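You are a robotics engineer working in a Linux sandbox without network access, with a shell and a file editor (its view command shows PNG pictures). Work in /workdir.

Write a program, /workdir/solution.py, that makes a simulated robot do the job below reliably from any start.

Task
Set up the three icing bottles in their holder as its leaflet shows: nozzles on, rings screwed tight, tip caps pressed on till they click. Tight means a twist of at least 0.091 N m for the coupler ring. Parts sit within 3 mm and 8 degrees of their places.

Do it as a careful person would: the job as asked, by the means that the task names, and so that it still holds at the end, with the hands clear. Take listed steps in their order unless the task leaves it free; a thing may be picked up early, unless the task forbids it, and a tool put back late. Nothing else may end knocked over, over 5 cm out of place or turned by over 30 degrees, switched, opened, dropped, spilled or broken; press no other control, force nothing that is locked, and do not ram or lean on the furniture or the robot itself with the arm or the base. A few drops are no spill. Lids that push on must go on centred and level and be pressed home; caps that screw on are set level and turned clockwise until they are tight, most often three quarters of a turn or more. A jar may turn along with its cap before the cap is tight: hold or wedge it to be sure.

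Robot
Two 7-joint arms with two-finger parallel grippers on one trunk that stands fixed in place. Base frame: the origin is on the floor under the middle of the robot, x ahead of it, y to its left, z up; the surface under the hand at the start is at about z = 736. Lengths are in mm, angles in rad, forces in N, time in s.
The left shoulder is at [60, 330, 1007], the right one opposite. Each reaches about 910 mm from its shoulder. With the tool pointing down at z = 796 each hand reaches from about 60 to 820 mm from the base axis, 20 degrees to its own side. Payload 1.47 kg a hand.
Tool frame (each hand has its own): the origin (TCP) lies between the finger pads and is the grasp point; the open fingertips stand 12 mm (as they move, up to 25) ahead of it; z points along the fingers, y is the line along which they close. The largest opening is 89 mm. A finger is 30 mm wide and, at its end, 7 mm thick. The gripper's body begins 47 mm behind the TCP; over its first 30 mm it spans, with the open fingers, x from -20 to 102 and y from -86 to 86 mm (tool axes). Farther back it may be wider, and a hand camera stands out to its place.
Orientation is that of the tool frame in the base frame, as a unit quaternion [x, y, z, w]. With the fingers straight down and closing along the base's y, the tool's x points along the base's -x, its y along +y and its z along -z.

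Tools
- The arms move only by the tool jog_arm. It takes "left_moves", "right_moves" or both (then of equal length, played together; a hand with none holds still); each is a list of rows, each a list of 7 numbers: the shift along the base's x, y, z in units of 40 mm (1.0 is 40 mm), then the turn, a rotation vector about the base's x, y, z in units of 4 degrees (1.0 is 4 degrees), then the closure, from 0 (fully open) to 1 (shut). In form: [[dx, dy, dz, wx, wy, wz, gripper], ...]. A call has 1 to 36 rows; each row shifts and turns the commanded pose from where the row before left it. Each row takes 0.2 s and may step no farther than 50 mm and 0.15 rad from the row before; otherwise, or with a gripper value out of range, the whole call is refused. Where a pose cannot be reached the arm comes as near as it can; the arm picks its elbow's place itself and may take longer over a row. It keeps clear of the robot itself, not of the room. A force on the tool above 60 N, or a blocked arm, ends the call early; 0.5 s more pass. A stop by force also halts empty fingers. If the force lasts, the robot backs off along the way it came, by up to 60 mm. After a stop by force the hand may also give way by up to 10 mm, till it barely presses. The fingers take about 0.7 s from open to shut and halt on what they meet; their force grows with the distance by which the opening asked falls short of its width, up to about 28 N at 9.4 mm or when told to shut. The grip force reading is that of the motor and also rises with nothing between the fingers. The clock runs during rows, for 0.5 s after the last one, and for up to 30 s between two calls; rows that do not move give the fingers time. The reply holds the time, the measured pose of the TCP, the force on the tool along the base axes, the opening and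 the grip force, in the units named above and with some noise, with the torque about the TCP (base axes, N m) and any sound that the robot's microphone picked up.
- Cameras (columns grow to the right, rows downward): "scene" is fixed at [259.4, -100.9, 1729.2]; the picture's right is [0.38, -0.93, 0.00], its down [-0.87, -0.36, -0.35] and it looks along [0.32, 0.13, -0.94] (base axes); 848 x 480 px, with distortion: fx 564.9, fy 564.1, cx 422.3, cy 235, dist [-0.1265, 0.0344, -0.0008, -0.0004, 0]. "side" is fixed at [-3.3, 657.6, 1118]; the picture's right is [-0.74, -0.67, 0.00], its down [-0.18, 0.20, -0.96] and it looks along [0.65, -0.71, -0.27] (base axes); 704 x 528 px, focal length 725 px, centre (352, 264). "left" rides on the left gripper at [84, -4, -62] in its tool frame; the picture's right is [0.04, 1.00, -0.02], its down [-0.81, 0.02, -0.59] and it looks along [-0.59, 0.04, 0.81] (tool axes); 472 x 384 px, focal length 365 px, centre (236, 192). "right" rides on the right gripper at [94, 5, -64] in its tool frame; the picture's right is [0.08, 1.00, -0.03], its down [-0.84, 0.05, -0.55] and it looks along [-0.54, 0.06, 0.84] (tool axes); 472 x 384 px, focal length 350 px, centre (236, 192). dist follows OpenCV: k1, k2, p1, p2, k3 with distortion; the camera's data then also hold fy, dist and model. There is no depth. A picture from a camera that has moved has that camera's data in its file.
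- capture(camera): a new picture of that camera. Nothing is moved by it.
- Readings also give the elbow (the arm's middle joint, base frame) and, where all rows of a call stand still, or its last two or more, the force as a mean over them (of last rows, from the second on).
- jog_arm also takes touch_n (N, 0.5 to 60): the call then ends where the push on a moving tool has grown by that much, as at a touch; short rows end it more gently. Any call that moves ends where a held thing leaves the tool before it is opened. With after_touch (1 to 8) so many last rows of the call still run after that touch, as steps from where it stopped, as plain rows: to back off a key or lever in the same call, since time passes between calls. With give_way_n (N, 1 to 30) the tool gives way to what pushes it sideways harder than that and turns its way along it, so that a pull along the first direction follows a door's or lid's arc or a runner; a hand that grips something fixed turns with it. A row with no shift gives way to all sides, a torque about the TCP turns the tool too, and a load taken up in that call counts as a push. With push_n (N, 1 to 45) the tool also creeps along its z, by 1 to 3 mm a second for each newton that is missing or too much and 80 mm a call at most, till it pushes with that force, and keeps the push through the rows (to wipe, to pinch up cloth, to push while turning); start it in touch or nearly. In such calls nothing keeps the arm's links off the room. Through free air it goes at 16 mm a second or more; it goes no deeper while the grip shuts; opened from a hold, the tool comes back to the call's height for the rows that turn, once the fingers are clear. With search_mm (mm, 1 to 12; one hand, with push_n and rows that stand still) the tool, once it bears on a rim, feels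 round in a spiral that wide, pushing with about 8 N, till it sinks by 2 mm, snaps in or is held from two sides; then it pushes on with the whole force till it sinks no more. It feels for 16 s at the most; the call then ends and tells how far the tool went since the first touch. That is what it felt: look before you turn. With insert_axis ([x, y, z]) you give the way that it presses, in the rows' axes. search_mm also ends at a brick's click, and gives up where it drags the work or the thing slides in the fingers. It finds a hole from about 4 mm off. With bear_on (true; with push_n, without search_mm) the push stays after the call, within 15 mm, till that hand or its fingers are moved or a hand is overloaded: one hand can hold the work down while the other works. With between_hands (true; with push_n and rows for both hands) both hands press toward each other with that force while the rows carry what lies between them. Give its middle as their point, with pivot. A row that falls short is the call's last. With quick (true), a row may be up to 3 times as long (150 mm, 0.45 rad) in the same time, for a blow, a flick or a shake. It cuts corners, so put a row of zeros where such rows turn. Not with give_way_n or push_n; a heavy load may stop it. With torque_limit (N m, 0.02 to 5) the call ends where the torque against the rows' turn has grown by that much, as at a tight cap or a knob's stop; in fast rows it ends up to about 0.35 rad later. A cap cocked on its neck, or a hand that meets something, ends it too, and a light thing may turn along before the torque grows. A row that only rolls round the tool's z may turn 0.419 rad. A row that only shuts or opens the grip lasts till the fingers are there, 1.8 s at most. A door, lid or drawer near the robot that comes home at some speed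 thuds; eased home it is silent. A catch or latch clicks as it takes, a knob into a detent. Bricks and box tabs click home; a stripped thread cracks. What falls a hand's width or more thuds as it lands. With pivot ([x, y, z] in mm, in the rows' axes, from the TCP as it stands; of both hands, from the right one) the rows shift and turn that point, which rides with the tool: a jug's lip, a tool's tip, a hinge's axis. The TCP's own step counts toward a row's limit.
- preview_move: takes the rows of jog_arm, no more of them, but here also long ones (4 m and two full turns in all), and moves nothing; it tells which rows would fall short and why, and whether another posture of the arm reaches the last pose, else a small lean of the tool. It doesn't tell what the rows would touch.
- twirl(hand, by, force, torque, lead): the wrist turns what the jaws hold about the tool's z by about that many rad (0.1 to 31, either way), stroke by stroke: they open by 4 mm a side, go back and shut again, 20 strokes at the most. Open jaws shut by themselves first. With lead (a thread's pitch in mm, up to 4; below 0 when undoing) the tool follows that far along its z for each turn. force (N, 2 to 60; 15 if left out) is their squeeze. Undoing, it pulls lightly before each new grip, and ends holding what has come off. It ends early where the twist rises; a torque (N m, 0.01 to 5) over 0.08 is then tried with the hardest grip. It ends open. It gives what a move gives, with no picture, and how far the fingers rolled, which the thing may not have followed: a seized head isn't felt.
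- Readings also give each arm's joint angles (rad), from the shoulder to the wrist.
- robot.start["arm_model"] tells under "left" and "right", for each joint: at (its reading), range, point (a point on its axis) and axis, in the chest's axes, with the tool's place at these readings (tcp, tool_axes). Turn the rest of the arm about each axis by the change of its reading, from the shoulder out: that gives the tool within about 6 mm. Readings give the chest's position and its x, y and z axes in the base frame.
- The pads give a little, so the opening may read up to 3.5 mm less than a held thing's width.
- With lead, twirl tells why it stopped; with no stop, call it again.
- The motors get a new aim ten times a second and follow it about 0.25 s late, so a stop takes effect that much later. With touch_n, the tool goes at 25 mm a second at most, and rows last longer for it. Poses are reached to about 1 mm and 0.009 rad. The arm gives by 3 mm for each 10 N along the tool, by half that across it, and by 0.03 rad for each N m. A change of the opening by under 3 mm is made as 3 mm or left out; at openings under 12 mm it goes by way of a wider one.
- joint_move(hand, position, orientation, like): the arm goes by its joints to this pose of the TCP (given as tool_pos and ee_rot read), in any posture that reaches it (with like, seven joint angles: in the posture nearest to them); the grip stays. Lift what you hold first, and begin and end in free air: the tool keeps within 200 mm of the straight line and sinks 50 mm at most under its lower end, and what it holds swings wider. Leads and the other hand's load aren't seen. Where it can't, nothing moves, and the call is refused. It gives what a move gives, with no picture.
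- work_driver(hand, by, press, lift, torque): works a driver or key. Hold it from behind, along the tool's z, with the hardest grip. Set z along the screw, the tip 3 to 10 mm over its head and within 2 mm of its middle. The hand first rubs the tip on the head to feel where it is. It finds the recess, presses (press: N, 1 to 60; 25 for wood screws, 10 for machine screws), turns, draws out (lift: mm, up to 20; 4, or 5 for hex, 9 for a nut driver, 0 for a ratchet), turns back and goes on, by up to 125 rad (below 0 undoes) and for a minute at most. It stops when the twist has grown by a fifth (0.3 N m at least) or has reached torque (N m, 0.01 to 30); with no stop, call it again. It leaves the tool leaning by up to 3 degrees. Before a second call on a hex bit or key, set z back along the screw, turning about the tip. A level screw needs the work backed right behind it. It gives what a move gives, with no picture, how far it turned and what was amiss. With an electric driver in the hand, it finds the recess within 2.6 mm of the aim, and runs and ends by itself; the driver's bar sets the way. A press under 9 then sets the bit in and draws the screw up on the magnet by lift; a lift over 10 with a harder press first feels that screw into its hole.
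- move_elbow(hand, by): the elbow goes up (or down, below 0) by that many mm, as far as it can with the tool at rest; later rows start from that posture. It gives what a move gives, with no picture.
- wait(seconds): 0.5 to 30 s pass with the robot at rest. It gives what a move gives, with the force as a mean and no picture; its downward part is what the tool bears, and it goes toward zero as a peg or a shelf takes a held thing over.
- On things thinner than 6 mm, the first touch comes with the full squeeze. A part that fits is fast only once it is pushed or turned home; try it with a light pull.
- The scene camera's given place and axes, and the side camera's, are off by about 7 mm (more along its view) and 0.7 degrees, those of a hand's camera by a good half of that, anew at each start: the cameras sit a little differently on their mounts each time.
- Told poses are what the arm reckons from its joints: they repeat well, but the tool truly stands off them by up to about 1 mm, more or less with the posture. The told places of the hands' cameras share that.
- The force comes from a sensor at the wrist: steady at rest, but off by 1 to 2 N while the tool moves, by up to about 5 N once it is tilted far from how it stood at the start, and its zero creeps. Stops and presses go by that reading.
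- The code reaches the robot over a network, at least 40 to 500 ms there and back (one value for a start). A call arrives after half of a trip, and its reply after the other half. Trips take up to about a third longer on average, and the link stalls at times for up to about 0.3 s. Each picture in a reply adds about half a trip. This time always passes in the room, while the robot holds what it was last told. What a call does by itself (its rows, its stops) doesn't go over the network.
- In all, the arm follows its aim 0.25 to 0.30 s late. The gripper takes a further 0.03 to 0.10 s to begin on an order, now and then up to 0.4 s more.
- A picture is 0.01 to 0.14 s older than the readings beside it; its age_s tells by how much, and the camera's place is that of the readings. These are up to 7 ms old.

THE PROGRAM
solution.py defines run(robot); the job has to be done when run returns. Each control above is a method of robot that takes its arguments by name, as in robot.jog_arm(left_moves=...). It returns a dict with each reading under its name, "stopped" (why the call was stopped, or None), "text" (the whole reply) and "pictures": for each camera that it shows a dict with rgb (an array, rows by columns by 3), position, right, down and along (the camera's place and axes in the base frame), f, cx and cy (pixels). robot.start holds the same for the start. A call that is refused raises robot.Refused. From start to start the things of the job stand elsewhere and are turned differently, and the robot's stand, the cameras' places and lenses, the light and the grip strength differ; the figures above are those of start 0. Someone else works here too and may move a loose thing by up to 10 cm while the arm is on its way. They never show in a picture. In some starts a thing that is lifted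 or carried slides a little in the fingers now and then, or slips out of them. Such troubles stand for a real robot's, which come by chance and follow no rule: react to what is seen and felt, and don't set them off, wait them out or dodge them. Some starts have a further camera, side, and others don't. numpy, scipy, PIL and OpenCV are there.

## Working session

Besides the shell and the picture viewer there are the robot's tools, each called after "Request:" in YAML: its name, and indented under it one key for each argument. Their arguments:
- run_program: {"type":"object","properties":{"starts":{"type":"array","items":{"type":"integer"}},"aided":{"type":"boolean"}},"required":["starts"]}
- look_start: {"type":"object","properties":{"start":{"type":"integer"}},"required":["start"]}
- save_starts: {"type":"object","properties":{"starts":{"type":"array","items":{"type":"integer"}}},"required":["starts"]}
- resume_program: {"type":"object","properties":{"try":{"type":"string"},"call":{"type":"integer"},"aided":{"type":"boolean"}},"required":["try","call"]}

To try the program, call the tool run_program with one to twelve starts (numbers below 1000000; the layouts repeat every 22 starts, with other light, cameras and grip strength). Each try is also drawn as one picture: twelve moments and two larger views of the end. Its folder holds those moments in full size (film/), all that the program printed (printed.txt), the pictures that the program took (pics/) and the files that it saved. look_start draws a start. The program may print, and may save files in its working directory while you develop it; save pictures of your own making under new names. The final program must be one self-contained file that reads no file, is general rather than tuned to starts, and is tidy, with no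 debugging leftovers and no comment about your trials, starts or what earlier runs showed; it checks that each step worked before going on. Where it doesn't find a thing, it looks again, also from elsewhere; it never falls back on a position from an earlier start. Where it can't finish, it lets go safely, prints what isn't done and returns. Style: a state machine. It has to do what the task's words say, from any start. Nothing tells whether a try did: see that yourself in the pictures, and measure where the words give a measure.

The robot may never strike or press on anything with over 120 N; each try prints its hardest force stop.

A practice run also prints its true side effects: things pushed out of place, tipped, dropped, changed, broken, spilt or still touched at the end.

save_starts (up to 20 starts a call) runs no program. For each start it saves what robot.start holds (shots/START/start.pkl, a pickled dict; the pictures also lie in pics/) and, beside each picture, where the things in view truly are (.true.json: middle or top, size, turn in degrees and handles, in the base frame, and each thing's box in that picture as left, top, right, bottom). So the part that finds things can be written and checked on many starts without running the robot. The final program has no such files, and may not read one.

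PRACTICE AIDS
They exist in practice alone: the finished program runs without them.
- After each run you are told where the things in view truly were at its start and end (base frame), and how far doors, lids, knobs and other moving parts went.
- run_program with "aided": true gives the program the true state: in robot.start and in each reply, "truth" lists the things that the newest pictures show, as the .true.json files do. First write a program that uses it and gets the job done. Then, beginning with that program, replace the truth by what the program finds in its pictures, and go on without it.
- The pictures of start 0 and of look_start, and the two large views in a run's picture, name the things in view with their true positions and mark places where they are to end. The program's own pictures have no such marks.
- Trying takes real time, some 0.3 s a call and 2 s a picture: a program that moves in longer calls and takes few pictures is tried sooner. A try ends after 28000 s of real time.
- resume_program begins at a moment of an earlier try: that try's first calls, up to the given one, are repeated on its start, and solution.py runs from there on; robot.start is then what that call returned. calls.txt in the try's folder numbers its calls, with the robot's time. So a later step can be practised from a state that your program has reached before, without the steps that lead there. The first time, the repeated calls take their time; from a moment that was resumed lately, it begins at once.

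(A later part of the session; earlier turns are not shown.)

```bash
cd /workdir; ls dev dev/src; wc -l dev/src/*.py; ls runs | tail -20
```

```text
dev:
build.py
cache
cache.py
common.py
debug.py
e1.py
e2.py
e3.py
e4.py
e5.py
ed.py
hist.py
leaf0.py
lg.sh
look1.py
replay.py
rows.py
shape1.py
shape2.py
sol.py
src
t2.py
t3.py
t4.py
t5.py
t6.py
t7.py
t8.py
t9.py
t_chain.py
t_hint.py
t_holder.py
t_parts.py
t_rel.py
t_scene.py
vis0.py
xlib.py

dev/src:
00_header.py
10_geometry.py
20_solids.py
25_kinds.py
30_views.py
40_finding.py
45_world.py
47_leaflet.py
50_chain.py
55_hand.py
60_planner.py
70_job.py
    15 dev/src/00_header.py
   102 dev/src/10_geometry.py
   160 dev/src/20_solids.py
    75 dev/src/25_kinds.py
   254 dev/src/30_views.py
   149 dev/src/40_finding.py
   140 dev/src/45_world.py
    33 dev/src/47_leaflet.py
    71 dev/src/50_chain.py
   137 dev/src/55_hand.py
   325 dev/src/60_planner.py
   614 dev/src/70_job.py
  2075 total
008_start9
009_start0
010_start1
010_start11
010_start18
010_start2
010_start21
010_start26
010_start3
010_start8
011_start0
011_start11
011_start2
011_start8
012_start8
013_start11
013_start2
013_start26
013_start8
014_start2
```

```bash
cd /workdir/dev; cat src/00_header.py src/10_geometry.py src/20_solids.py src/25_kinds.py
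```

```text
"""Sets up three icing bottles in their holder, as the leaflet shows."""

import itertools
from collections import Counter
from contextlib import suppress
from dataclasses import dataclass, field, replace
from enum import IntEnum
from functools import cached_property

import cv2
import numpy as np
from numpy.linalg import inv, norm
from scipy.spatial import ConvexHull, cKDTree
from scipy.spatial.transform import Rotation

# ---------------------------------------------------------------------------------------------
# Geometry
# ---------------------------------------------------------------------------------------------

UP = np.array([0.0, 0.0, 1.0])


def unit(vector):
    vector = np.asarray(vector, float)
    return vector / (norm(vector, axis=-1, keepdims=True) + 1e-12)


def shift(x=0.0, y=0.0, z=0.0):
    pose = np.eye(4)
    pose[:3, 3] = x, y, z
    return pose


def turn(x=0.0, y=0.0, z=0.0):
    """The turn by a rotation vector, given in degrees."""
    pose = np.eye(4)
    pose[:3, :3] = cv2.Rodrigues(np.radians(np.array([x, y, z], float)))[0]
    return pose


def moved(pose, step, pivot):
    """The pose after a turn by step[3:] about the pivot and a shift by step[:3]."""
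    return shift(*(pivot + step[:3])) @ turn(*step[3:]) @ shift(*-pivot) @ pose


def apply(pose, points):
    return np.asarray(points, float) @ pose[:3, :3].T + pose[:3, 3]


def bearing(vector):
    return np.degrees(np.arctan2(vector[1], vector[0]))


def wrap(angle, period=360.0):
    return (angle + period / 2) % period - period / 2


def angle_between(a, b):
    return np.degrees(np.arccos(np.clip(np.sum(unit(a) * unit(b), axis=-1), -1, 1)))


def swing(a, b):
    """The shortest rotation vector that takes direction a to direction b."""
    axis = np.cross(a, b)
    if norm(axis) < 1e-9:
        axis = np.cross(a, np.roll(a, 1) + [0.1, 0.2, 0.3])
    return unit(axis) * angle_between(a, b)


def difference(a, b):
    """The shift and the rotation vector, in base axes, that lead from pose a to pose b."""
    rotation = Rotation.from_matrix(b[:3, :3] @ a[:3, :3].T).as_rotvec(degrees=True)
    return np.concatenate([b[:3, 3] - a[:3, 3], rotation])


def distance(a, b):
    return float(norm(np.asarray(a) - b))


def pointing(azimuth, lean=0.0):
    """A tool with its camera towards the azimuth and its fingers leaning that way from straight down."""
    return turn(z=azimuth) @ turn(y=-lean) @ turn(x=180)


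def near(a, b, length, angle):
    """Whether two poses lie within this length and angle of each other."""
    change = difference(a, b)
    return norm(change[:3]) < length and norm(change[3:]) < angle


def lattice(low, high, spacing):
    """Points that fill a box, its faces included."""
    ranges = [np.linspace(a, b, int(np.ceil((b - a) / spacing)) + 1) for a, b in zip(low, high)]
    return np.stack(np.meshgrid(*ranges, indexing="ij"), axis=-1).reshape(-1, len(ranges))


def lathe(profile, sides=24):
    """The corners of a round body with the given (radius, height) profile."""
    angles = np.arange(sides) * 2 * np.pi / sides
    ring = np.column_stack([np.cos(angles), np.sin(angles), np.zeros(sides)]) * (1 + 3.3 / sides ** 2)
    return np.vstack([ring * radius + UP * height for radius, height in profile])


def cuboid(low, high):
    return np.array(list(itertools.product(*zip(low, high))), float)


def rounded_cuboid(half_width, height, radius):
    ball = unit([d for d in itertools.product((0, 0.45, 1), repeat=3) if max(d) == 1])
    corner = ball * radius + [half_width - radius, half_width - radius, height / 2 - radius]
    return np.vstack([corner * signs for signs in cuboid([-1] * 3, [1] * 3)]) + UP * height / 2


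def rectangle(half_x, half_y):
    return np.array([[-1, -1, 0], [1, -1, 0], [1, 1, 0], [-1, 1, 0]]) * [half_x, half_y, 0.0]


# ---------------------------------------------------------------------------------------------
# Shapes
# ---------------------------------------------------------------------------------------------

class Solid:
    """A union of convex pieces, with the lines that a camera can see of it.

    Marks and hollows are closed lines on its faces, counterclockwise as seen from outside.
    A hollow is darker than its rim. A dark solid shows only its outline.
    """

    def __init__(self, pieces, marks=(), hollows=(), spacing=1.0, dark=False):
        hulls = [ConvexHull(piece) for piece in pieces]
        self.pieces, self.corners = pieces, np.vstack(pieces)
        self.middle = (self.corners.min(0) + self.corners.max(0)) / 2
        self.radius = norm(self.corners - self.middle, axis=1).max()
        self.planes = [np.unique(hull.equations.round(5), axis=0) for hull in hulls]
        self.skins = [self.skin(piece, planes, 2.5 * spacing) for piece, planes in zip(pieces, self.planes)]
        groups = [self.hull_lines(hull) for hull in hulls] + [self.loop_lines(loop) for loop in marks]
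        plain = sum(map(len, groups))
        lines = np.vstack(groups + [self.loop_lines(loop) for loop in hollows])
        ends = np.cumsum(norm(lines[:, 1] - lines[:, 0], axis=1))
        stations = np.arange(spacing / 2, ends[-1], spacing)
        index = np.searchsorted(ends, stations)
        self.tangents = unit(lines[index, 1] - lines[index, 0])
        self.points = lines[index, 1] - self.tangents * (ends[index] - stations)[:, None]
        self.sides = lines[index, 2:]
        bend = angle_between(self.sides[:, 0], self.sides[:, 1])
        self.sharp = (bend > (180 if dark else 50)) | (bend < 0.1)
        self.darkening = np.where((index >= plain)[:, None], np.cross(self.sides[:, 0], self.tangents),
                                  -self.sides.sum(1) * dark)

    @staticmethod
    def hull_lines(hull):
        """For each edge: its two ends and the normals of its two faces."""
        face, side = np.nonzero(hull.neighbors > np.arange(len(hull.neighbors))[:, None])
        ends = [hull.points[hull.simplices[face, (side + k) % 3]] for k in (1, 2)]
        normals = [hull.equations[f, :3] for f in (face, hull.neighbors[face, side])]
        return np.stack(ends + normals, axis=1)[angle_between(*normals) > 0.5]

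    @staticmethod
    def loop_lines(loop):
        normal = np.broadcast_to(unit(np.cross(loop[1] - loop[0], loop[2] - loop[1])), loop.shape)
        return np.stack([loop, np.roll(loop, -1, axis=0), normal, normal], axis=1)

    @staticmethod
    def skin(corners, planes, spacing):
        """Points spread over the surface of a convex piece."""
        points = lattice(corners.min(0), corners.max(0), spacing)
        heights = points @ planes[:, :3].T + planes[:, 3]
        height = heights.max(1)
        points -= planes[heights.argmax(1), :3] * height[:, None]
        return points[(height < 0.3 * spacing) & (height > -0.6 * spacing)]

    def hides(self, points, eye):
        hidden = np.zeros(len(points), bool)
        for planes in self.planes:
            rate = (eye - points) @ planes[:, :3].T + 1e-9
            crossing = -(points @ planes[:, :3].T + planes[:, 3] + 0.15) / rate
            hidden |= np.where(rate < 0, crossing, 0).max(1, initial=0) < np.where(rate > 0, crossing, 1).min(1, initial=1)
        return hidden

    def outline(self, eye):
        """The numbers of the line points that show as edges."""
        facing = np.einsum("nsk,nk->ns", self.sides, eye - self.points) > 0
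        index = np.flatnonzero((facing[:, 0] != facing[:, 1]) | (self.sharp & facing.any(1)))
        return index[~self.hides(self.points[index], eye)] if len(self.planes) > 1 else index


@dataclass(eq=False)
class Thing:
    solid: Solid
    pose: np.ndarray
    size: np.ndarray = field(default_factory=lambda: np.ones(3))

    @property
    def frame(self):
        return self.pose * np.append(self.size, 1)

    @property
    def foot(self):
        return self.pose[:3, 3]

    @property
    def axis(self):
        return self.pose[:3, 2]

    @property
    def middle(self):
        return apply(self.frame, self.solid.middle)

    @property
    def corners(self):
        return apply(self.frame, self.solid.corners)

    @property
    def surface(self):
        return apply(self.frame, np.vstack(self.solid.skins + [self.solid.corners]))

    def at(self, pose):
        return replace(self, pose=pose)

    def turned(self, rotation):
        return self.at(moved(self.pose, np.append([0, 0, 0], rotation), self.middle))

    def swollen(self, by):
        """The thing, larger by about this much on every side."""
        larger = replace(self, size=self.size + 2 * by / np.ptp(self.solid.corners, axis=0))
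        return larger.at(shift(*(self.middle - larger.middle)) @ self.pose)

    def hides(self, points, eye):
        local = inv(self.frame)
        points, eye = apply(local, points), apply(local, eye)
        hidden = norm(np.cross(self.solid.middle - eye, unit(points - eye)), axis=1) < self.solid.radius
        if hidden.any():
            hidden[hidden] = self.solid.hides(points[hidden], eye)
        return hidden


def joined(things):
    """The things as one, in the first one's frame."""
    if len(things) == 1:
        return things[0]
    pieces = [apply(inv(things[0].frame) @ thing.frame, piece) for thing in things for piece in thing.solid.pieces]
    return Thing(Solid(pieces, spacing=1.4), things[0].pose, things[0].size)


SOCKETS = np.array([[k * 83.7, 7.33, 8.2] for k in (-1, 0, 1)])
DOTS = np.array([[k * 83.7, -29.4, 34.8] for k in (-1, 0, 1)])
HOLDER = Solid([cuboid([-127.5, -43.75, 0], [127.5, 43.75, 34.8])],
               marks=[lathe([(9.17, 0)]) + dot for dot in DOTS],
               hollows=[rectangle(22.4, 22.4) + [x, y, 34.8] for x, y, _ in SOCKETS], spacing=2.5)
BOARD_HEIGHT = 8.0
BOARD = Solid([cuboid([-100, -100, 0], [100, 100, BOARD_HEIGHT])], spacing=2.5)
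SHEET = turn(x=63)
PAPER = Solid([apply(SHEET, cuboid([-210, 0, -0.5], [210, 297, 0]))], spacing=6)
LEAFLET = Solid([np.vstack([PAPER.corners, [[-210, 193, 0], [210, 193, 0]]])], spacing=6)

BOTTLE = Solid([rounded_cuboid(21.3, 71.4, 5.9), lathe([(18.6, 70.5), (17.4, 75.8), (11.9, 81.9)]),
                lathe([(10.95, 81.5), (10.95, 94.7)]), lathe([(6.8, 94.4), (5.5, 104)])], spacing=1.6)
NOZZLE_TIPS = {"gold": [(4.9, 27), (3.0, 32.7)], "silver": [(4.4, 26), (1.25, 32.7)], "black": [(4.0, 27), (1.5, 32.7)]}
NOZZLES = {colour: Solid([lathe([(8.8, 0.8), (8.8, 8), (8.1, 14), (6.7, 20)] + tip), lathe([(11.07, 0), (11.07, 1.1)])],
                         hollows=[lathe([(7.7, 0)])[::-1]]) for colour, tip in NOZZLE_TIPS.items()}
RING = Solid([lathe([(15.45, 0), (15.45, 14.06), (14.7, 15.3)])],
             hollows=[lathe([(9.34, 15.3)]), lathe([(12.3, 0)])[::-1]])
CAP = Solid([lathe([(10.23, 0), (10.23, 13.5), (8.36, 18.1)])], hollows=[lathe([(7.4, 0)])[::-1]])

FINGER = Solid([cuboid([-15, 0, -24], [15, 7.16, 0])], dark=True)
FINGER_SHADE = Solid([np.vstack([cuboid([-16, 0.3, -60], [16, 8.5, 1]), cuboid([-17, 0.3, -60], [17, 26, -38])])], spacing=9)


def fingertip(opening):
    """How far the fingertips stand ahead of the TCP."""
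    return np.sqrt(55 ** 2 - (opening / 2 - 9.1) ** 2) - 30.6


def fingers(solid, tool, opening):
    return [Thing(solid, tool @ turn(z=side) @ shift(0, opening / 2, fingertip(opening))) for side in (0, 180)]


# ---------------------------------------------------------------------------------------------
# The parts of the set. Lengths are those of a set of the usual size.
# ---------------------------------------------------------------------------------------------

@dataclass
class Shade:
    """A colour's usual tint against the table's, and how much it varies."""
    mean: tuple
    spread: tuple

    def misfit(self, tints):
        return (((tints - self.mean) / self.spread) ** 2).sum(-1)


TABLE_SHADE = Shade((-0.05, 0.01, 0.0), (0.35, 0.035, 0.04))
WOOD_SHADE = Shade((-0.15, 0.36, -0.27), (0.4, 0.085, 0.12))


@dataclass(eq=False)
class Kind:
    name: str
    solids: dict     # by colour
    shades: dict     # by colour
    tilts: tuple     # the tilts at which it can rest on a flat top
    width: float     # where it is gripped
    band: tuple      # the heights between which it may be gripped
    lowest: float    # how far down the fingers may reach when it is set in its place
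    seat: float      # the height of its foot over the bottle's, when it is just set down
    home: float      # the same, when it is fast
    depth: float     # how far it goes over or into what lies below
    square: bool = False
    flange: float = 0.0  # half the length over which a flange at its foot is wider than the grip


BOTTLE_KIND = Kind(
    "bottle", dict.fromkeys(("pink", "blue", "green"), BOTTLE),
    {"pink": Shade((-0.1, 0.45, 0.14), (0.3, 0.1, 0.1)), "blue": Shade((-0.05, 0.0, 0.16), (0.3, 0.07, 0.06)),
     "green": Shade((-0.15, -0.04, -0.22), (0.3, 0.07, 0.07))},
    tilts=(0, 90), width=42.6, band=(38, 62), lowest=32, seat=0, home=0, depth=27, square=True)
NOZZLE_KIND = Kind(
    "nozzle", NOZZLES,
    {"gold": Shade((-0.7, 0.45, -0.8), (0.3, 0.16, 0.25)), "black": Shade((-1.2, 0.16, -0.05), (0.25, 0.14, 0.1)),
     "silver": Shade((-0.36, 0.21, -0.11), (0.22, 0.11, 0.1))},
    tilts=(0, 102), width=17.6, band=(4, 10), lowest=-4, seat=95, home=95, depth=9, flange=7)
RING_KIND = Kind(
    "ring", {"white": RING}, {"white": Shade((0.05, 0.15, 0.03), (0.3, 0.055, 0.06))},
    tilts=(0, 90, 180), width=31.0, band=(3, 13), lowest=-4, seat=89.6, home=84, depth=38)
CAP_KIND = Kind(
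    "cap", dict.fromkeys(("pink", "blue", "green"), CAP),
    {"pink": Shade((-0.42, 0.8, 0.35), (0.35, 0.16, 0.17)), "blue": Shade((-0.55, -0.22, 0.46), (0.35, 0.13, 0.11)),
     "green": Shade((-0.67, -0.47, -0.5), (0.35, 0.16, 0.15))},
    tilts=(0, 90, 180), width=20.4, band=(3, 13), lowest=-9, seat=115, home=113.6, depth=13)

ODD_TILTS = (25, 45, 65, 120, 150)  # for a part that leans on something


@dataclass(eq=False)
class Part(Thing):
    kind: Kind = None
    colour: str = ""
    doubtful: bool = False  # whether it needs a closer look to tell how it lies

    def __str__(self):
        return f"{self.colour} {self.kind.name}"

    @property
    def tilt(self):
        return angle_between(self.axis, UP)

    def resting(self, place, attitude):
        """The part in this attitude, with its middle over the place and its lowest point at the place's height."""
        turned = self.at(attitude)
        return self.at(shift(*(place - np.append(turned.middle[:2], turned.corners[:, 2].min()))) @ attitude)
```

```bash
cd /workdir/dev; cat src/30_views.py src/40_finding.py
```

```text
# ---------------------------------------------------------------------------------------------
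# Pictures, and matching shapes to them
# ---------------------------------------------------------------------------------------------

DIRECTIONS = 12
BORDER = 160


@dataclass(eq=False)
class Camera:
    """What has been learnt of a camera: how it sits off its told place, and how it shows the table."""
    mount: np.ndarray = field(default_factory=lambda: np.eye(4))
    table: np.ndarray = None


class View:
    """One picture, with the place that it was taken from."""

    def __init__(self, camera, picture, tool=None, opening=None):
        self.camera, self.tool, self.opening = camera, tool, opening
        self.focal = picture["f"]
        self.centre = np.array([picture["cx"], picture["cy"]]) - 0.5
        self.told = shift(*picture["position"])
        axes = np.column_stack([picture[name] for name in ("right", "down", "along")])
        self.told[:3, :3] = Rotation.from_matrix(axes).as_matrix()
        rgb = np.asarray(picture["rgb"], np.float32)
        if picture.get("dist") is not None:
            lens, ideal = (np.array([[self.focal, 0, self.centre[0]], [0, fy, self.centre[1]], [0, 0, 1]])
                           for fy in (picture["fy"], self.focal))
            maps = cv2.initUndistortRectifyMap(lens, np.array(picture["dist"]), None, ideal, rgb.shape[1::-1], cv2.CV_32F)
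            rgb = cv2.remap(rgb, *maps, cv2.INTER_CUBIC, borderMode=cv2.BORDER_REPLICATE)
        self.image = cv2.GaussianBlur(rgb, (0, 0), 0.7)
        self.screens = [] if tool is None else fingers(FINGER_SHADE, tool, opening)

    @property
    def pose(self):
        return self.told @ self.camera.mount

    @property
    def eye(self):
        return self.pose[:3, 3]

    def project(self, points):
        local = apply(inv(self.pose), points)
        return local[..., :2] / np.maximum(local[..., 2:], 1) * self.focal + self.centre

    def onto(self, pixels, height):
        """The points at this height that the pixels show."""
        rays = np.insert((np.asarray(pixels, float) - self.centre) / self.focal, 2, 1, axis=-1) @ self.pose[:3, :3].T
        return self.eye + rays * (height - self.eye[2]) / np.minimum(rays[..., 2:], -1e-3)

    def shows(self, points, blockers=(), margin=3):
        pixels = self.project(points)
        shown = ((pixels > margin) & (pixels < np.array(self.image.shape[1::-1]) - 1 - margin)).all(1)
        for blocker in blockers:
            shown[shown] = ~blocker.hides(points[shown], self.eye)
        return shown

    def colours(self, points):
        return sample(self.image, self.project(points))

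    def tints(self, points):
        return tint(self.colours(points)) - self.camera.table

    @cached_property
    def slopes(self):
        """The colour's slopes to the right and downward. Hue counts more than brightness, which shadows change."""
        vivid = 2 * self.image - 1.4 * self.image.mean(2, keepdims=True)
        return np.dstack([cv2.Sobel(vivid, -1, *order, scale=1 / 8) for order in ((1, 0), (0, 1))])

    @cached_property
    def contrast(self):
        """For each pixel, the strength of the colour step and the direction across it."""
        steps = ((self.slopes[..., :3] + 1j * self.slopes[..., 3:]) ** 2).sum(2)
        return np.sqrt(np.abs(steps)), np.angle(steps) / 2

    @cached_property
    def grain(self):
        return float(np.median(self.contrast[0]))

    def certainty(self, strength):
        """How surely a colour step of this strength is an edge, from 0 to 1."""
        return np.clip((strength - 2 * self.grain - 0.5) / (2 * self.grain + 3), 0, 1)

    @cached_property
    def edges(self):
        """For each direction, a map of how near an edge of that direction is. The maps have a border."""
        strength, angle = self.contrast
        pixels = np.dstack(np.indices(strength.shape)[::-1])
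        across = np.dstack([np.cos(angle), np.sin(angle)])
        crest = (strength >= sample(strength, pixels + across)) & (strength >= sample(strength, pixels - across))
        thin = self.certainty(strength) * crest
        maps = []
        for k in range(DIRECTIONS):
            near = (thin * np.clip(6 * np.cos(angle - k * np.pi / DIRECTIONS) ** 2 - 4.6, 0, 1)).astype(np.float32)
            for fading, shape in ((0.9, cv2.MORPH_CROSS), (0.6, cv2.MORPH_RECT), (0.4, cv2.MORPH_CROSS)):
                near = np.maximum(near, fading * cv2.dilate(near, cv2.getStructuringElement(shape, (3, 3))))
            maps.append(np.pad(near * 255, BORDER).astype(np.uint8))
        return np.array(maps)

    @cached_property
    def roundness(self):
        """A map of where edges of all directions lie close together, as they do around a small thing."""
        maps = [cv2.boxFilter(edges[BORDER:-BORDER, BORDER:-BORDER], cv2.CV_32F, (self.window,) * 2) for edges in self.edges]
        return np.sort(maps, axis=0)[:DIRECTIONS * 2 // 3].mean(0) / 255

    @property
    def window(self):
        return 19 if self.tool is None else 39

    @cached_property
    def background(self):
        """Each pixel's tint, and how likely the table or wood is to have it."""
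        tints = tint(self.image) - self.camera.table
        return tints, np.exp(-TABLE_SHADE.misfit(tints) / 2) + np.exp(-WOOD_SHADE.misfit(tints) / 2) + 0.02

    def share(self, shade):
        """A map of how much of each pixel's neighbourhood has this shade."""
        tints, background = self.background
        likely = np.exp(-shade.misfit(tints) / 2)
        return cv2.GaussianBlur((likely / (likely + background)).astype(np.float32), (0, 0), self.window / 6)

    def lines(self, thing, blockers=None):
        """A thing's edge points, how their pixels move across the edge when they move, and their darker side."""
        solid, frame, pose = thing.solid, thing.frame, self.pose
        index = solid.outline(apply(inv(frame), self.eye))
        if blockers is not None:
            index = index[self.shows(apply(frame, solid.points[index]), blockers)]
        points = apply(frame, solid.points[index])
        across = np.cross(self.eye - points, solid.tangents[index] @ frame[:3, :3].T)
        depth = (points - self.eye) @ pose[:3, 2]
        rates = across * (self.focal / (depth * norm(across @ pose[:3, :2], axis=1) + 1e-9))[:, None]
        return points, rates, np.sign((rates @ frame[:3, :3] * solid.darkening[index]).sum(1))

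    def outermost(self, thing, points):
        """Which edge points have nothing of the thing behind them."""
        return ~thing.hides(2 * points - self.eye, self.eye)

    def measure(self, thing, reach, blockers):
        """The visible lines, with how many pixels off each point an edge lies and how sure that edge is."""
        points, rates, darker = self.lines(thing, blockers)
        if not len(points):
            return points, rates, darker, np.zeros(0), np.zeros(0)
        across = unit(rates @ self.pose[:3, :2])[:, None]
        offsets = np.arange(-np.ceil(reach) - 1, np.ceil(reach) + 1.5)
        slopes = sample(self.slopes, self.project(points)[:, None] + across * offsets[:, None])
        step = slopes[..., :3] * across[..., :1] + slopes[..., 3:] * across[..., 1:]
        strength = norm(step, axis=2)
        sure = self.certainty(strength) * np.clip(6 * (strength / (norm(slopes, axis=2) + 1e-6)) ** 2 - 4.2, 0, 1)
        sure *= step.sum(2) * darker[:, None] <= 0
        before, here, after = strength[:, :-2], strength[:, 1:-1], strength[:, 2:]
        sure = sure[:, 1:-1] * ((here > before) & (here >= after))
        off = offsets[1:-1] + np.clip((after - before) / np.maximum(4 * here - 2 * (before + after), 1e-6), -0.5, 0.5)
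        best = np.arange(len(points)), (sure * np.sqrt(here) * np.exp(-(off / reach) ** 2)).argmax(1)
        return points, rates, darker, off[best], sure[best]

    def agreement(self, thing, blockers):
        """For each visible line point: how well it lies on an edge, and whether it is of a hollow or the outer outline."""
        points, rates, darker, off, sure = self.measure(thing, 2, self.screens + list(blockers))
        closeness = np.exp(-0.5 * off ** 2 / (0.8 ** 2 + (0.3 * norm(rates, axis=1)) ** 2))
        return sure * closeness, darker != 0, self.outermost(thing, points)


def tint(rgb):
    """Brightness, redness and blueness, on a scale on which a colour cast is a plain offset."""
    logs = np.log(np.maximum(rgb, 0) + 8)
    return np.stack([logs.mean(-1), logs[..., 0] - logs[..., 1], logs[..., 2] - logs[..., 1]], axis=-1)


def sample(image, pixels):
    """The picture's values at fractional pixels."""
    count = pixels.size // 2
    rows = np.zeros((count // 256 + 1, 256, 2), np.float32)
    rows.ravel()[:pixels.size] = pixels.ravel()
    values = cv2.remap(image, rows, None, cv2.INTER_LINEAR, borderMode=cv2.BORDER_REPLICATE)
    return values.reshape(rows.size // 2, -1)[:count].reshape(pixels.shape[:-1] + image.shape[2:])


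def scan(thing, views, shifts, samples=70):
    """How well the pictures' edges agree with the thing, for each of many small shifts."""
    total = np.zeros(len(shifts))
    for view in views:
        points, rates, _ = view.lines(thing, view.screens)
        if len(points) < 20:
            continue
        some = np.linspace(0, len(points) - 1, samples).astype(int)
        direction = np.round(bearing((rates[some] @ view.pose[:3, :2]).T) / 180 * DIRECTIONS).astype(int) % DIRECTIONS
        _, rows, columns = view.edges.shape
        index = np.round(view.project(points[some]) + BORDER).astype(int) @ [1, columns] + direction * rows * columns
        moves = np.round(view.project(thing.middle + shifts) - view.project(thing.middle))
        moves = np.clip(moves, -BORDER, BORDER).astype(int) @ [1, columns]
        total += view.edges.ravel()[moves[:, None] + index].mean(1)
    return total / 255 / len(views)


def freedom(place=(0, 0, 0), angle=(0, 0, 0), axes=np.eye(3), growth=(), mount=(0, 0)):
    """The ways in which a fit may change a thing's pose and size and the camera's mount, each by its likely amount."""
    ways = np.zeros((12 + len(growth), 15))
    ways[:3, :3], ways[3:6, 3:6] = (axes * place).T, (axes * angle).T
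    ways[6:12, 9:] = np.diag(np.repeat(mount, 3))
    ways[12:, 6:9] = np.reshape(growth, (-1, 3))
    return ways[ways.any(1)]


def fit(thing, views, ways, reaches=(4, 3, 2, 1.5), blockers=()):
    """The thing, changed in the given ways until its lines lie on the pictures' edges."""
    amounts = np.zeros(len(ways))
    calibrating = ways[:, 9:].any()
    for reach in reaches:
        rows, errors, weights = [], [], []
        for view in views:
            bodies = [(thing, view.screens + list(blockers))]
            if calibrating and view.tool is not None:
                bodies += [(finger, []) for finger in fingers(FINGER, view.tool, view.opening)]
            for body, others in bodies:
                points, rates, _, off, sure = view.measure(body, reach, others)
                axes, camera = body.pose[:3, :3], view.pose[:3, :3]
                own = np.hstack([rates, np.radians(np.cross(points - body.middle, rates)),
                                 (rates @ axes) * ((points - body.foot) @ axes)])
                mount = np.hstack([rates @ camera, np.radians(np.cross(points - view.eye, rates)) @ camera])
                rows.append(np.hstack([own * (body is thing), -mount]) @ ways.T)
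                errors.append(off)
                weights.append(sure)
        rows, errors, weights = np.vstack(rows), np.concatenate(errors), np.concatenate(weights)
        change = np.zeros(len(ways))
        for spread in reach * np.array([1, 0.5, 0.3, 0.3]):
            trusted = rows.T * weights / (1 + ((errors - rows @ change) / spread) ** 2) ** 2 / reach ** 2
            change = np.linalg.solve(trusted @ rows + np.eye(len(ways)), trusted @ errors - amounts)
        amounts += change
        step = change @ ways
        thing = replace(thing, pose=moved(thing.pose, step[:6], thing.middle), size=thing.size * (1 + step[6:9]))
        if calibrating:
            views[0].camera.mount = views[0].camera.mount @ shift(*step[9:12]) @ turn(*step[12:])
    return thing


def support(thing, views, blockers=(), hidden=0.5):
    """The share of the thing's outline and hollows that lies on edges. What is hidden counts so much against it."""
    found = wanted = 0
    for view in views:
        points, _, darker = view.lines(thing)
        wanted += hidden * ((darker != 0) | view.outermost(thing, points)).sum()
        agreement, hollow, outer = view.agreement(thing, blockers)
        wanted += (1 - hidden) * (hollow | outer).sum()
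        found += agreement[hollow | outer].sum()
    return found / max(wanted, 1)


def evidence(thing, views, blockers):
    """Like the support, but fair between poses that show more or fewer inner lines."""
    agreement, _, outer = np.hstack([view.agreement(thing, blockers) for view in views])
    return (agreement - 0.3 * (1 - outer)).sum() / max(outer.sum(), 1)


# ---------------------------------------------------------------------------------------------
# Finding things
# ---------------------------------------------------------------------------------------------

USUAL_TABLE = 736.0


def peaks(points, scores, apart, count, least):
    """The numbers of the best points that lie apart from each other."""
    scores, chosen = scores.copy(), []
    while len(chosen) < count and scores.max(initial=least) > least:
        chosen.append(scores.argmax())
        scores[norm(points[:, :2] - points[chosen[-1], :2], axis=1) < apart] = least
    return chosen


class TableMap:
    """The scene camera's picture, redrawn on a grid that lies on the table."""
    CELL = 4
    LOW, HIGH = (160, -860), (1080, 860)

    def __init__(self, view, height):
        self.view, self.height = view, height
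        self.shape = tuple(np.subtract(self.HIGH, self.LOW) // self.CELL + 1)
        self.points = lattice(self.LOW + (height,), self.HIGH + (height,), self.CELL)
        seen = view.shows(self.points)
        view.camera.table = np.median(tint(view.colours(self.points[seen & (abs(self.points[:, 0] - 600) < 250)])), axis=0)
        tints = cv2.GaussianBlur(view.tints(self.points).reshape(*self.shape, 3), (0, 0), 0.7).reshape(-1, 3)
        self.redness = tints[:, 1]
        self.bare = seen & (norm(tints[:, 1:] - [-0.02, 0], axis=1) < 0.11)
        hull = cv2.convexHull(cv2.findNonZero(self.grid(self.regions(self.opened(self.bare, 12))[0])))
        self.top = seen & (cv2.fillConvexPoly(np.zeros(self.shape, np.uint8), hull, 1).ravel() > 0)
        self.wood = self.top & (WOOD_SHADE.misfit(tints) < 9) & ~self.bare

    def grid(self, mask):
        return mask.reshape(self.shape).astype(np.uint8)

    def depth(self, mask):
        """How far inside the mask each point lies."""
        return cv2.distanceTransform(self.grid(mask), cv2.DIST_L2, 5).ravel().astype(float) * self.CELL

    def grown(self, mask, by):
        return self.depth(~mask) <= by

    def opened(self, mask, radius):
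        return self.grown(self.depth(mask) > radius, radius)

    def regions(self, mask, area=0):
        """The connected regions of at least this area, the largest first."""
        _, labels, stats, _ = cv2.connectedComponentsWithStats(self.grid(mask))
        areas = stats[1:, cv2.CC_STAT_AREA] * self.CELL ** 2
        return [labels.ravel() == k + 1 for k in np.argsort(-areas) if areas[k] >= area]

    def behind(self, things):
        return np.any([thing.hides(self.points, self.view.eye) for thing in things], axis=0)

    def cells(self, points):
        """The numbers of the grid points at which the picture shows these points."""
        eye = self.view.eye
        on_table = eye + (points - eye) * (self.height - eye[2]) / (points[..., 2:] - eye[2])
        index = np.round((on_table[..., :2] - self.LOW) / self.CELL).astype(int)
        return np.ravel_multi_index((index[..., 0], index[..., 1]), self.shape, mode="clip")

    def find_holder(self, before=None):
        """Looks for the holder anywhere, or near where it stood before."""
        centres = self.points[(self.depth(~self.opened(self.bare, 12)) > 22) & self.grown(self.wood, 45 if before else 30)]
        yaws, sizes = range(0, 360, 4), (0.94, 1.01)
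        if before:
            centres = centres[norm(centres - before.foot, axis=1) < 180]
            yaws, sizes = bearing(before.pose[:, 0]) + np.arange(-88, 89, 2), before.size[:1]
        tiles = np.floor(centres[:, :2] / 150) @ [100, 1]
        found = []
        for tile in np.unique(tiles):
            places = self.view.onto(self.view.project(centres[tiles == tile]), self.height + DOTS[0, 2]) - UP * DOTS[0, 2]
            for yaw, size in itertools.product(yaws, sizes):
                guess = Thing(HOLDER, shift(*places.mean(0)) @ turn(z=yaw), np.full(3, size))
                scores = scan(guess, [self.view], places - guess.foot)
                found.append((scores.max(), guess.at(shift(*places[scores.argmax()]) @ turn(z=yaw))))
        return best_fit(found, [self.view], freedom((9, 9, 0), (0, 0, 4), growth=[[0.04] * 3]), count=10)

    def find_leaflet(self):
        """Looks for a sheet whose lower edge and sides are less green than the bare table next to them."""
        def step(inside, outside):
            inside, outside = self.cells(inside), self.cells(outside)
            return np.clip((self.redness[inside] - self.redness[outside]) / 0.06, 0, 1) * (self.redness[outside] < 0.08)

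        rim = self.points[self.top & (step(self.points + [8, 0, 0], self.points - [8, 0, 0]) == 1)]
        edges = [(lattice([-200, 0, 0], [200, 0, 0], 20), [0, -13, 0])]
        edges += [(lattice([210 * side, 10, 0], [210 * side, 40, 0], 10), [9 * side, 0, 0]) for side in (-1, 1)]
        found = []
        for yaw in range(-130, -49, 2):
            sheet = turn(z=yaw) @ SHEET
            scores = np.prod([step(*(rim[:, None] + apply(sheet, strip) for strip in (edge - out, edge + out))).mean(1) + 0.2
                              for edge, out in edges], axis=0)
            found += [(scores[k], Thing(PAPER, shift(*rim[k]) @ turn(z=yaw))) for k in peaks(rim, scores, 50, 1, 0)]
        return best_fit(found, [self.view], freedom((9, 9, 0), (0, 0, 3)), count=3, reaches=(9, 6, 4, 2))

    def find_boards(self, known):
        boards = []
        for region in self.regions(self.opened(self.wood & ~self.grown(self.behind(known), 6), 6), 12000):
            guesses = []
            for yaw in range(0, 90, 2):
                low, high = np.percentile(apply(turn(z=-yaw), self.points[region]), (2, 98), axis=0)
                size = np.append((high - low)[:2] / 190, 1)
                guesses.append((-size.prod(), Thing(BOARD, turn(z=yaw) @ shift(*(low + high) / 2), size)))
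            score, board = best_fit(guesses, [self.view], BOARD_WAYS, 4, (7, 5, 3, 2), known)
            if score > 0.35:
                boards.append(board)
        return boards


BOARD_WAYS = freedom((6, 6, 0), (0, 0, 3), growth=[[0.04, 0, 0], [0, 0.04, 0]])
BLUR = freedom(growth=[[0.02, 0.02, 0], [0, 0, 0.01]])  # a thing may look a little larger or smaller than it is


def best_fit(guesses, views, ways, count, reaches=(4, 3, 2, 1.5), blockers=(), hidden=0.5):
    """Fits the best of the (score, thing) guesses. Gives the support of the best result, and that result."""
    fitted = [fit(thing, views, ways, reaches, blockers) for _, thing in sorted(guesses, key=lambda pair: -pair[0])[:count]]
    results = [(support(thing, views, blockers, hidden), thing) for thing in fitted]
    return max(results, key=lambda pair: pair[0], default=(0, None))


def track(thing, views, ways, blockers=(), reach=10):
    """Finds a thing that stands about as expected, but may have been shifted sideways."""
    shifts, reaches = lattice([-reach, -reach, 0], [reach, reach, 0], 1), (7, 5, 3, 2, 1.5)
    scores = scan(thing, views, shifts)
    guesses = [(scores[k], thing.at(shift(*shifts[k]) @ thing.pose)) for k in peaks(shifts, scores, 2.5, 2, 0)]
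    stayed = best_fit([(0, thing)], views, np.vstack([0.3 * ways, BLUR]), 1, reaches, blockers, hidden=0.15)
    shifted = best_fit(guesses, views, np.vstack([ways, BLUR]), 2, reaches, blockers, hidden=0.15)
    found = shifted[1] if shifted[0] > 1.15 * stayed[0] else stayed[1]
    return support(found, views, blockers, hidden=0.02), thing.at(found.pose)


def find_load(load, view):
    """Finds a part in the fingers. Its pose is in tool axes."""
    axes, part = view.tool[:3, :3], load.at(view.tool @ load.pose)
    score, found = best_fit([(0, part)], [view], freedom((0.6, 0.4, 0), (0.7, 1.5, 0.7), axes), 1, (6, 4, 3, 2))
    shifts = lattice([-16, 0, -12], [16, 0, 20], 1) @ axes.T
    guesses = []
    for angle in range(-32, 33, 8):
        guess = part.at(moved(part.pose, np.append([0, 0, 0], axes[:, 1] * angle), apply(view.tool, [0, 0, 18])))
        scores = scan(guess, [view], shifts) - 0.004 * norm(shifts, axis=1) - 0.002 * abs(angle)
        guesses.append((scores.max(), guess.at(shift(*shifts[scores.argmax()]) @ guess.pose)))
    slid = best_fit(guesses, [view], freedom((3, 0.4, 3), (0.7, 6, 0.7), axes), 4, (6, 4, 3, 2))
    if slid[0] > score + 0.08:
        score, found = slid
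    return score, load.at(inv(view.tool) @ found.pose)
```

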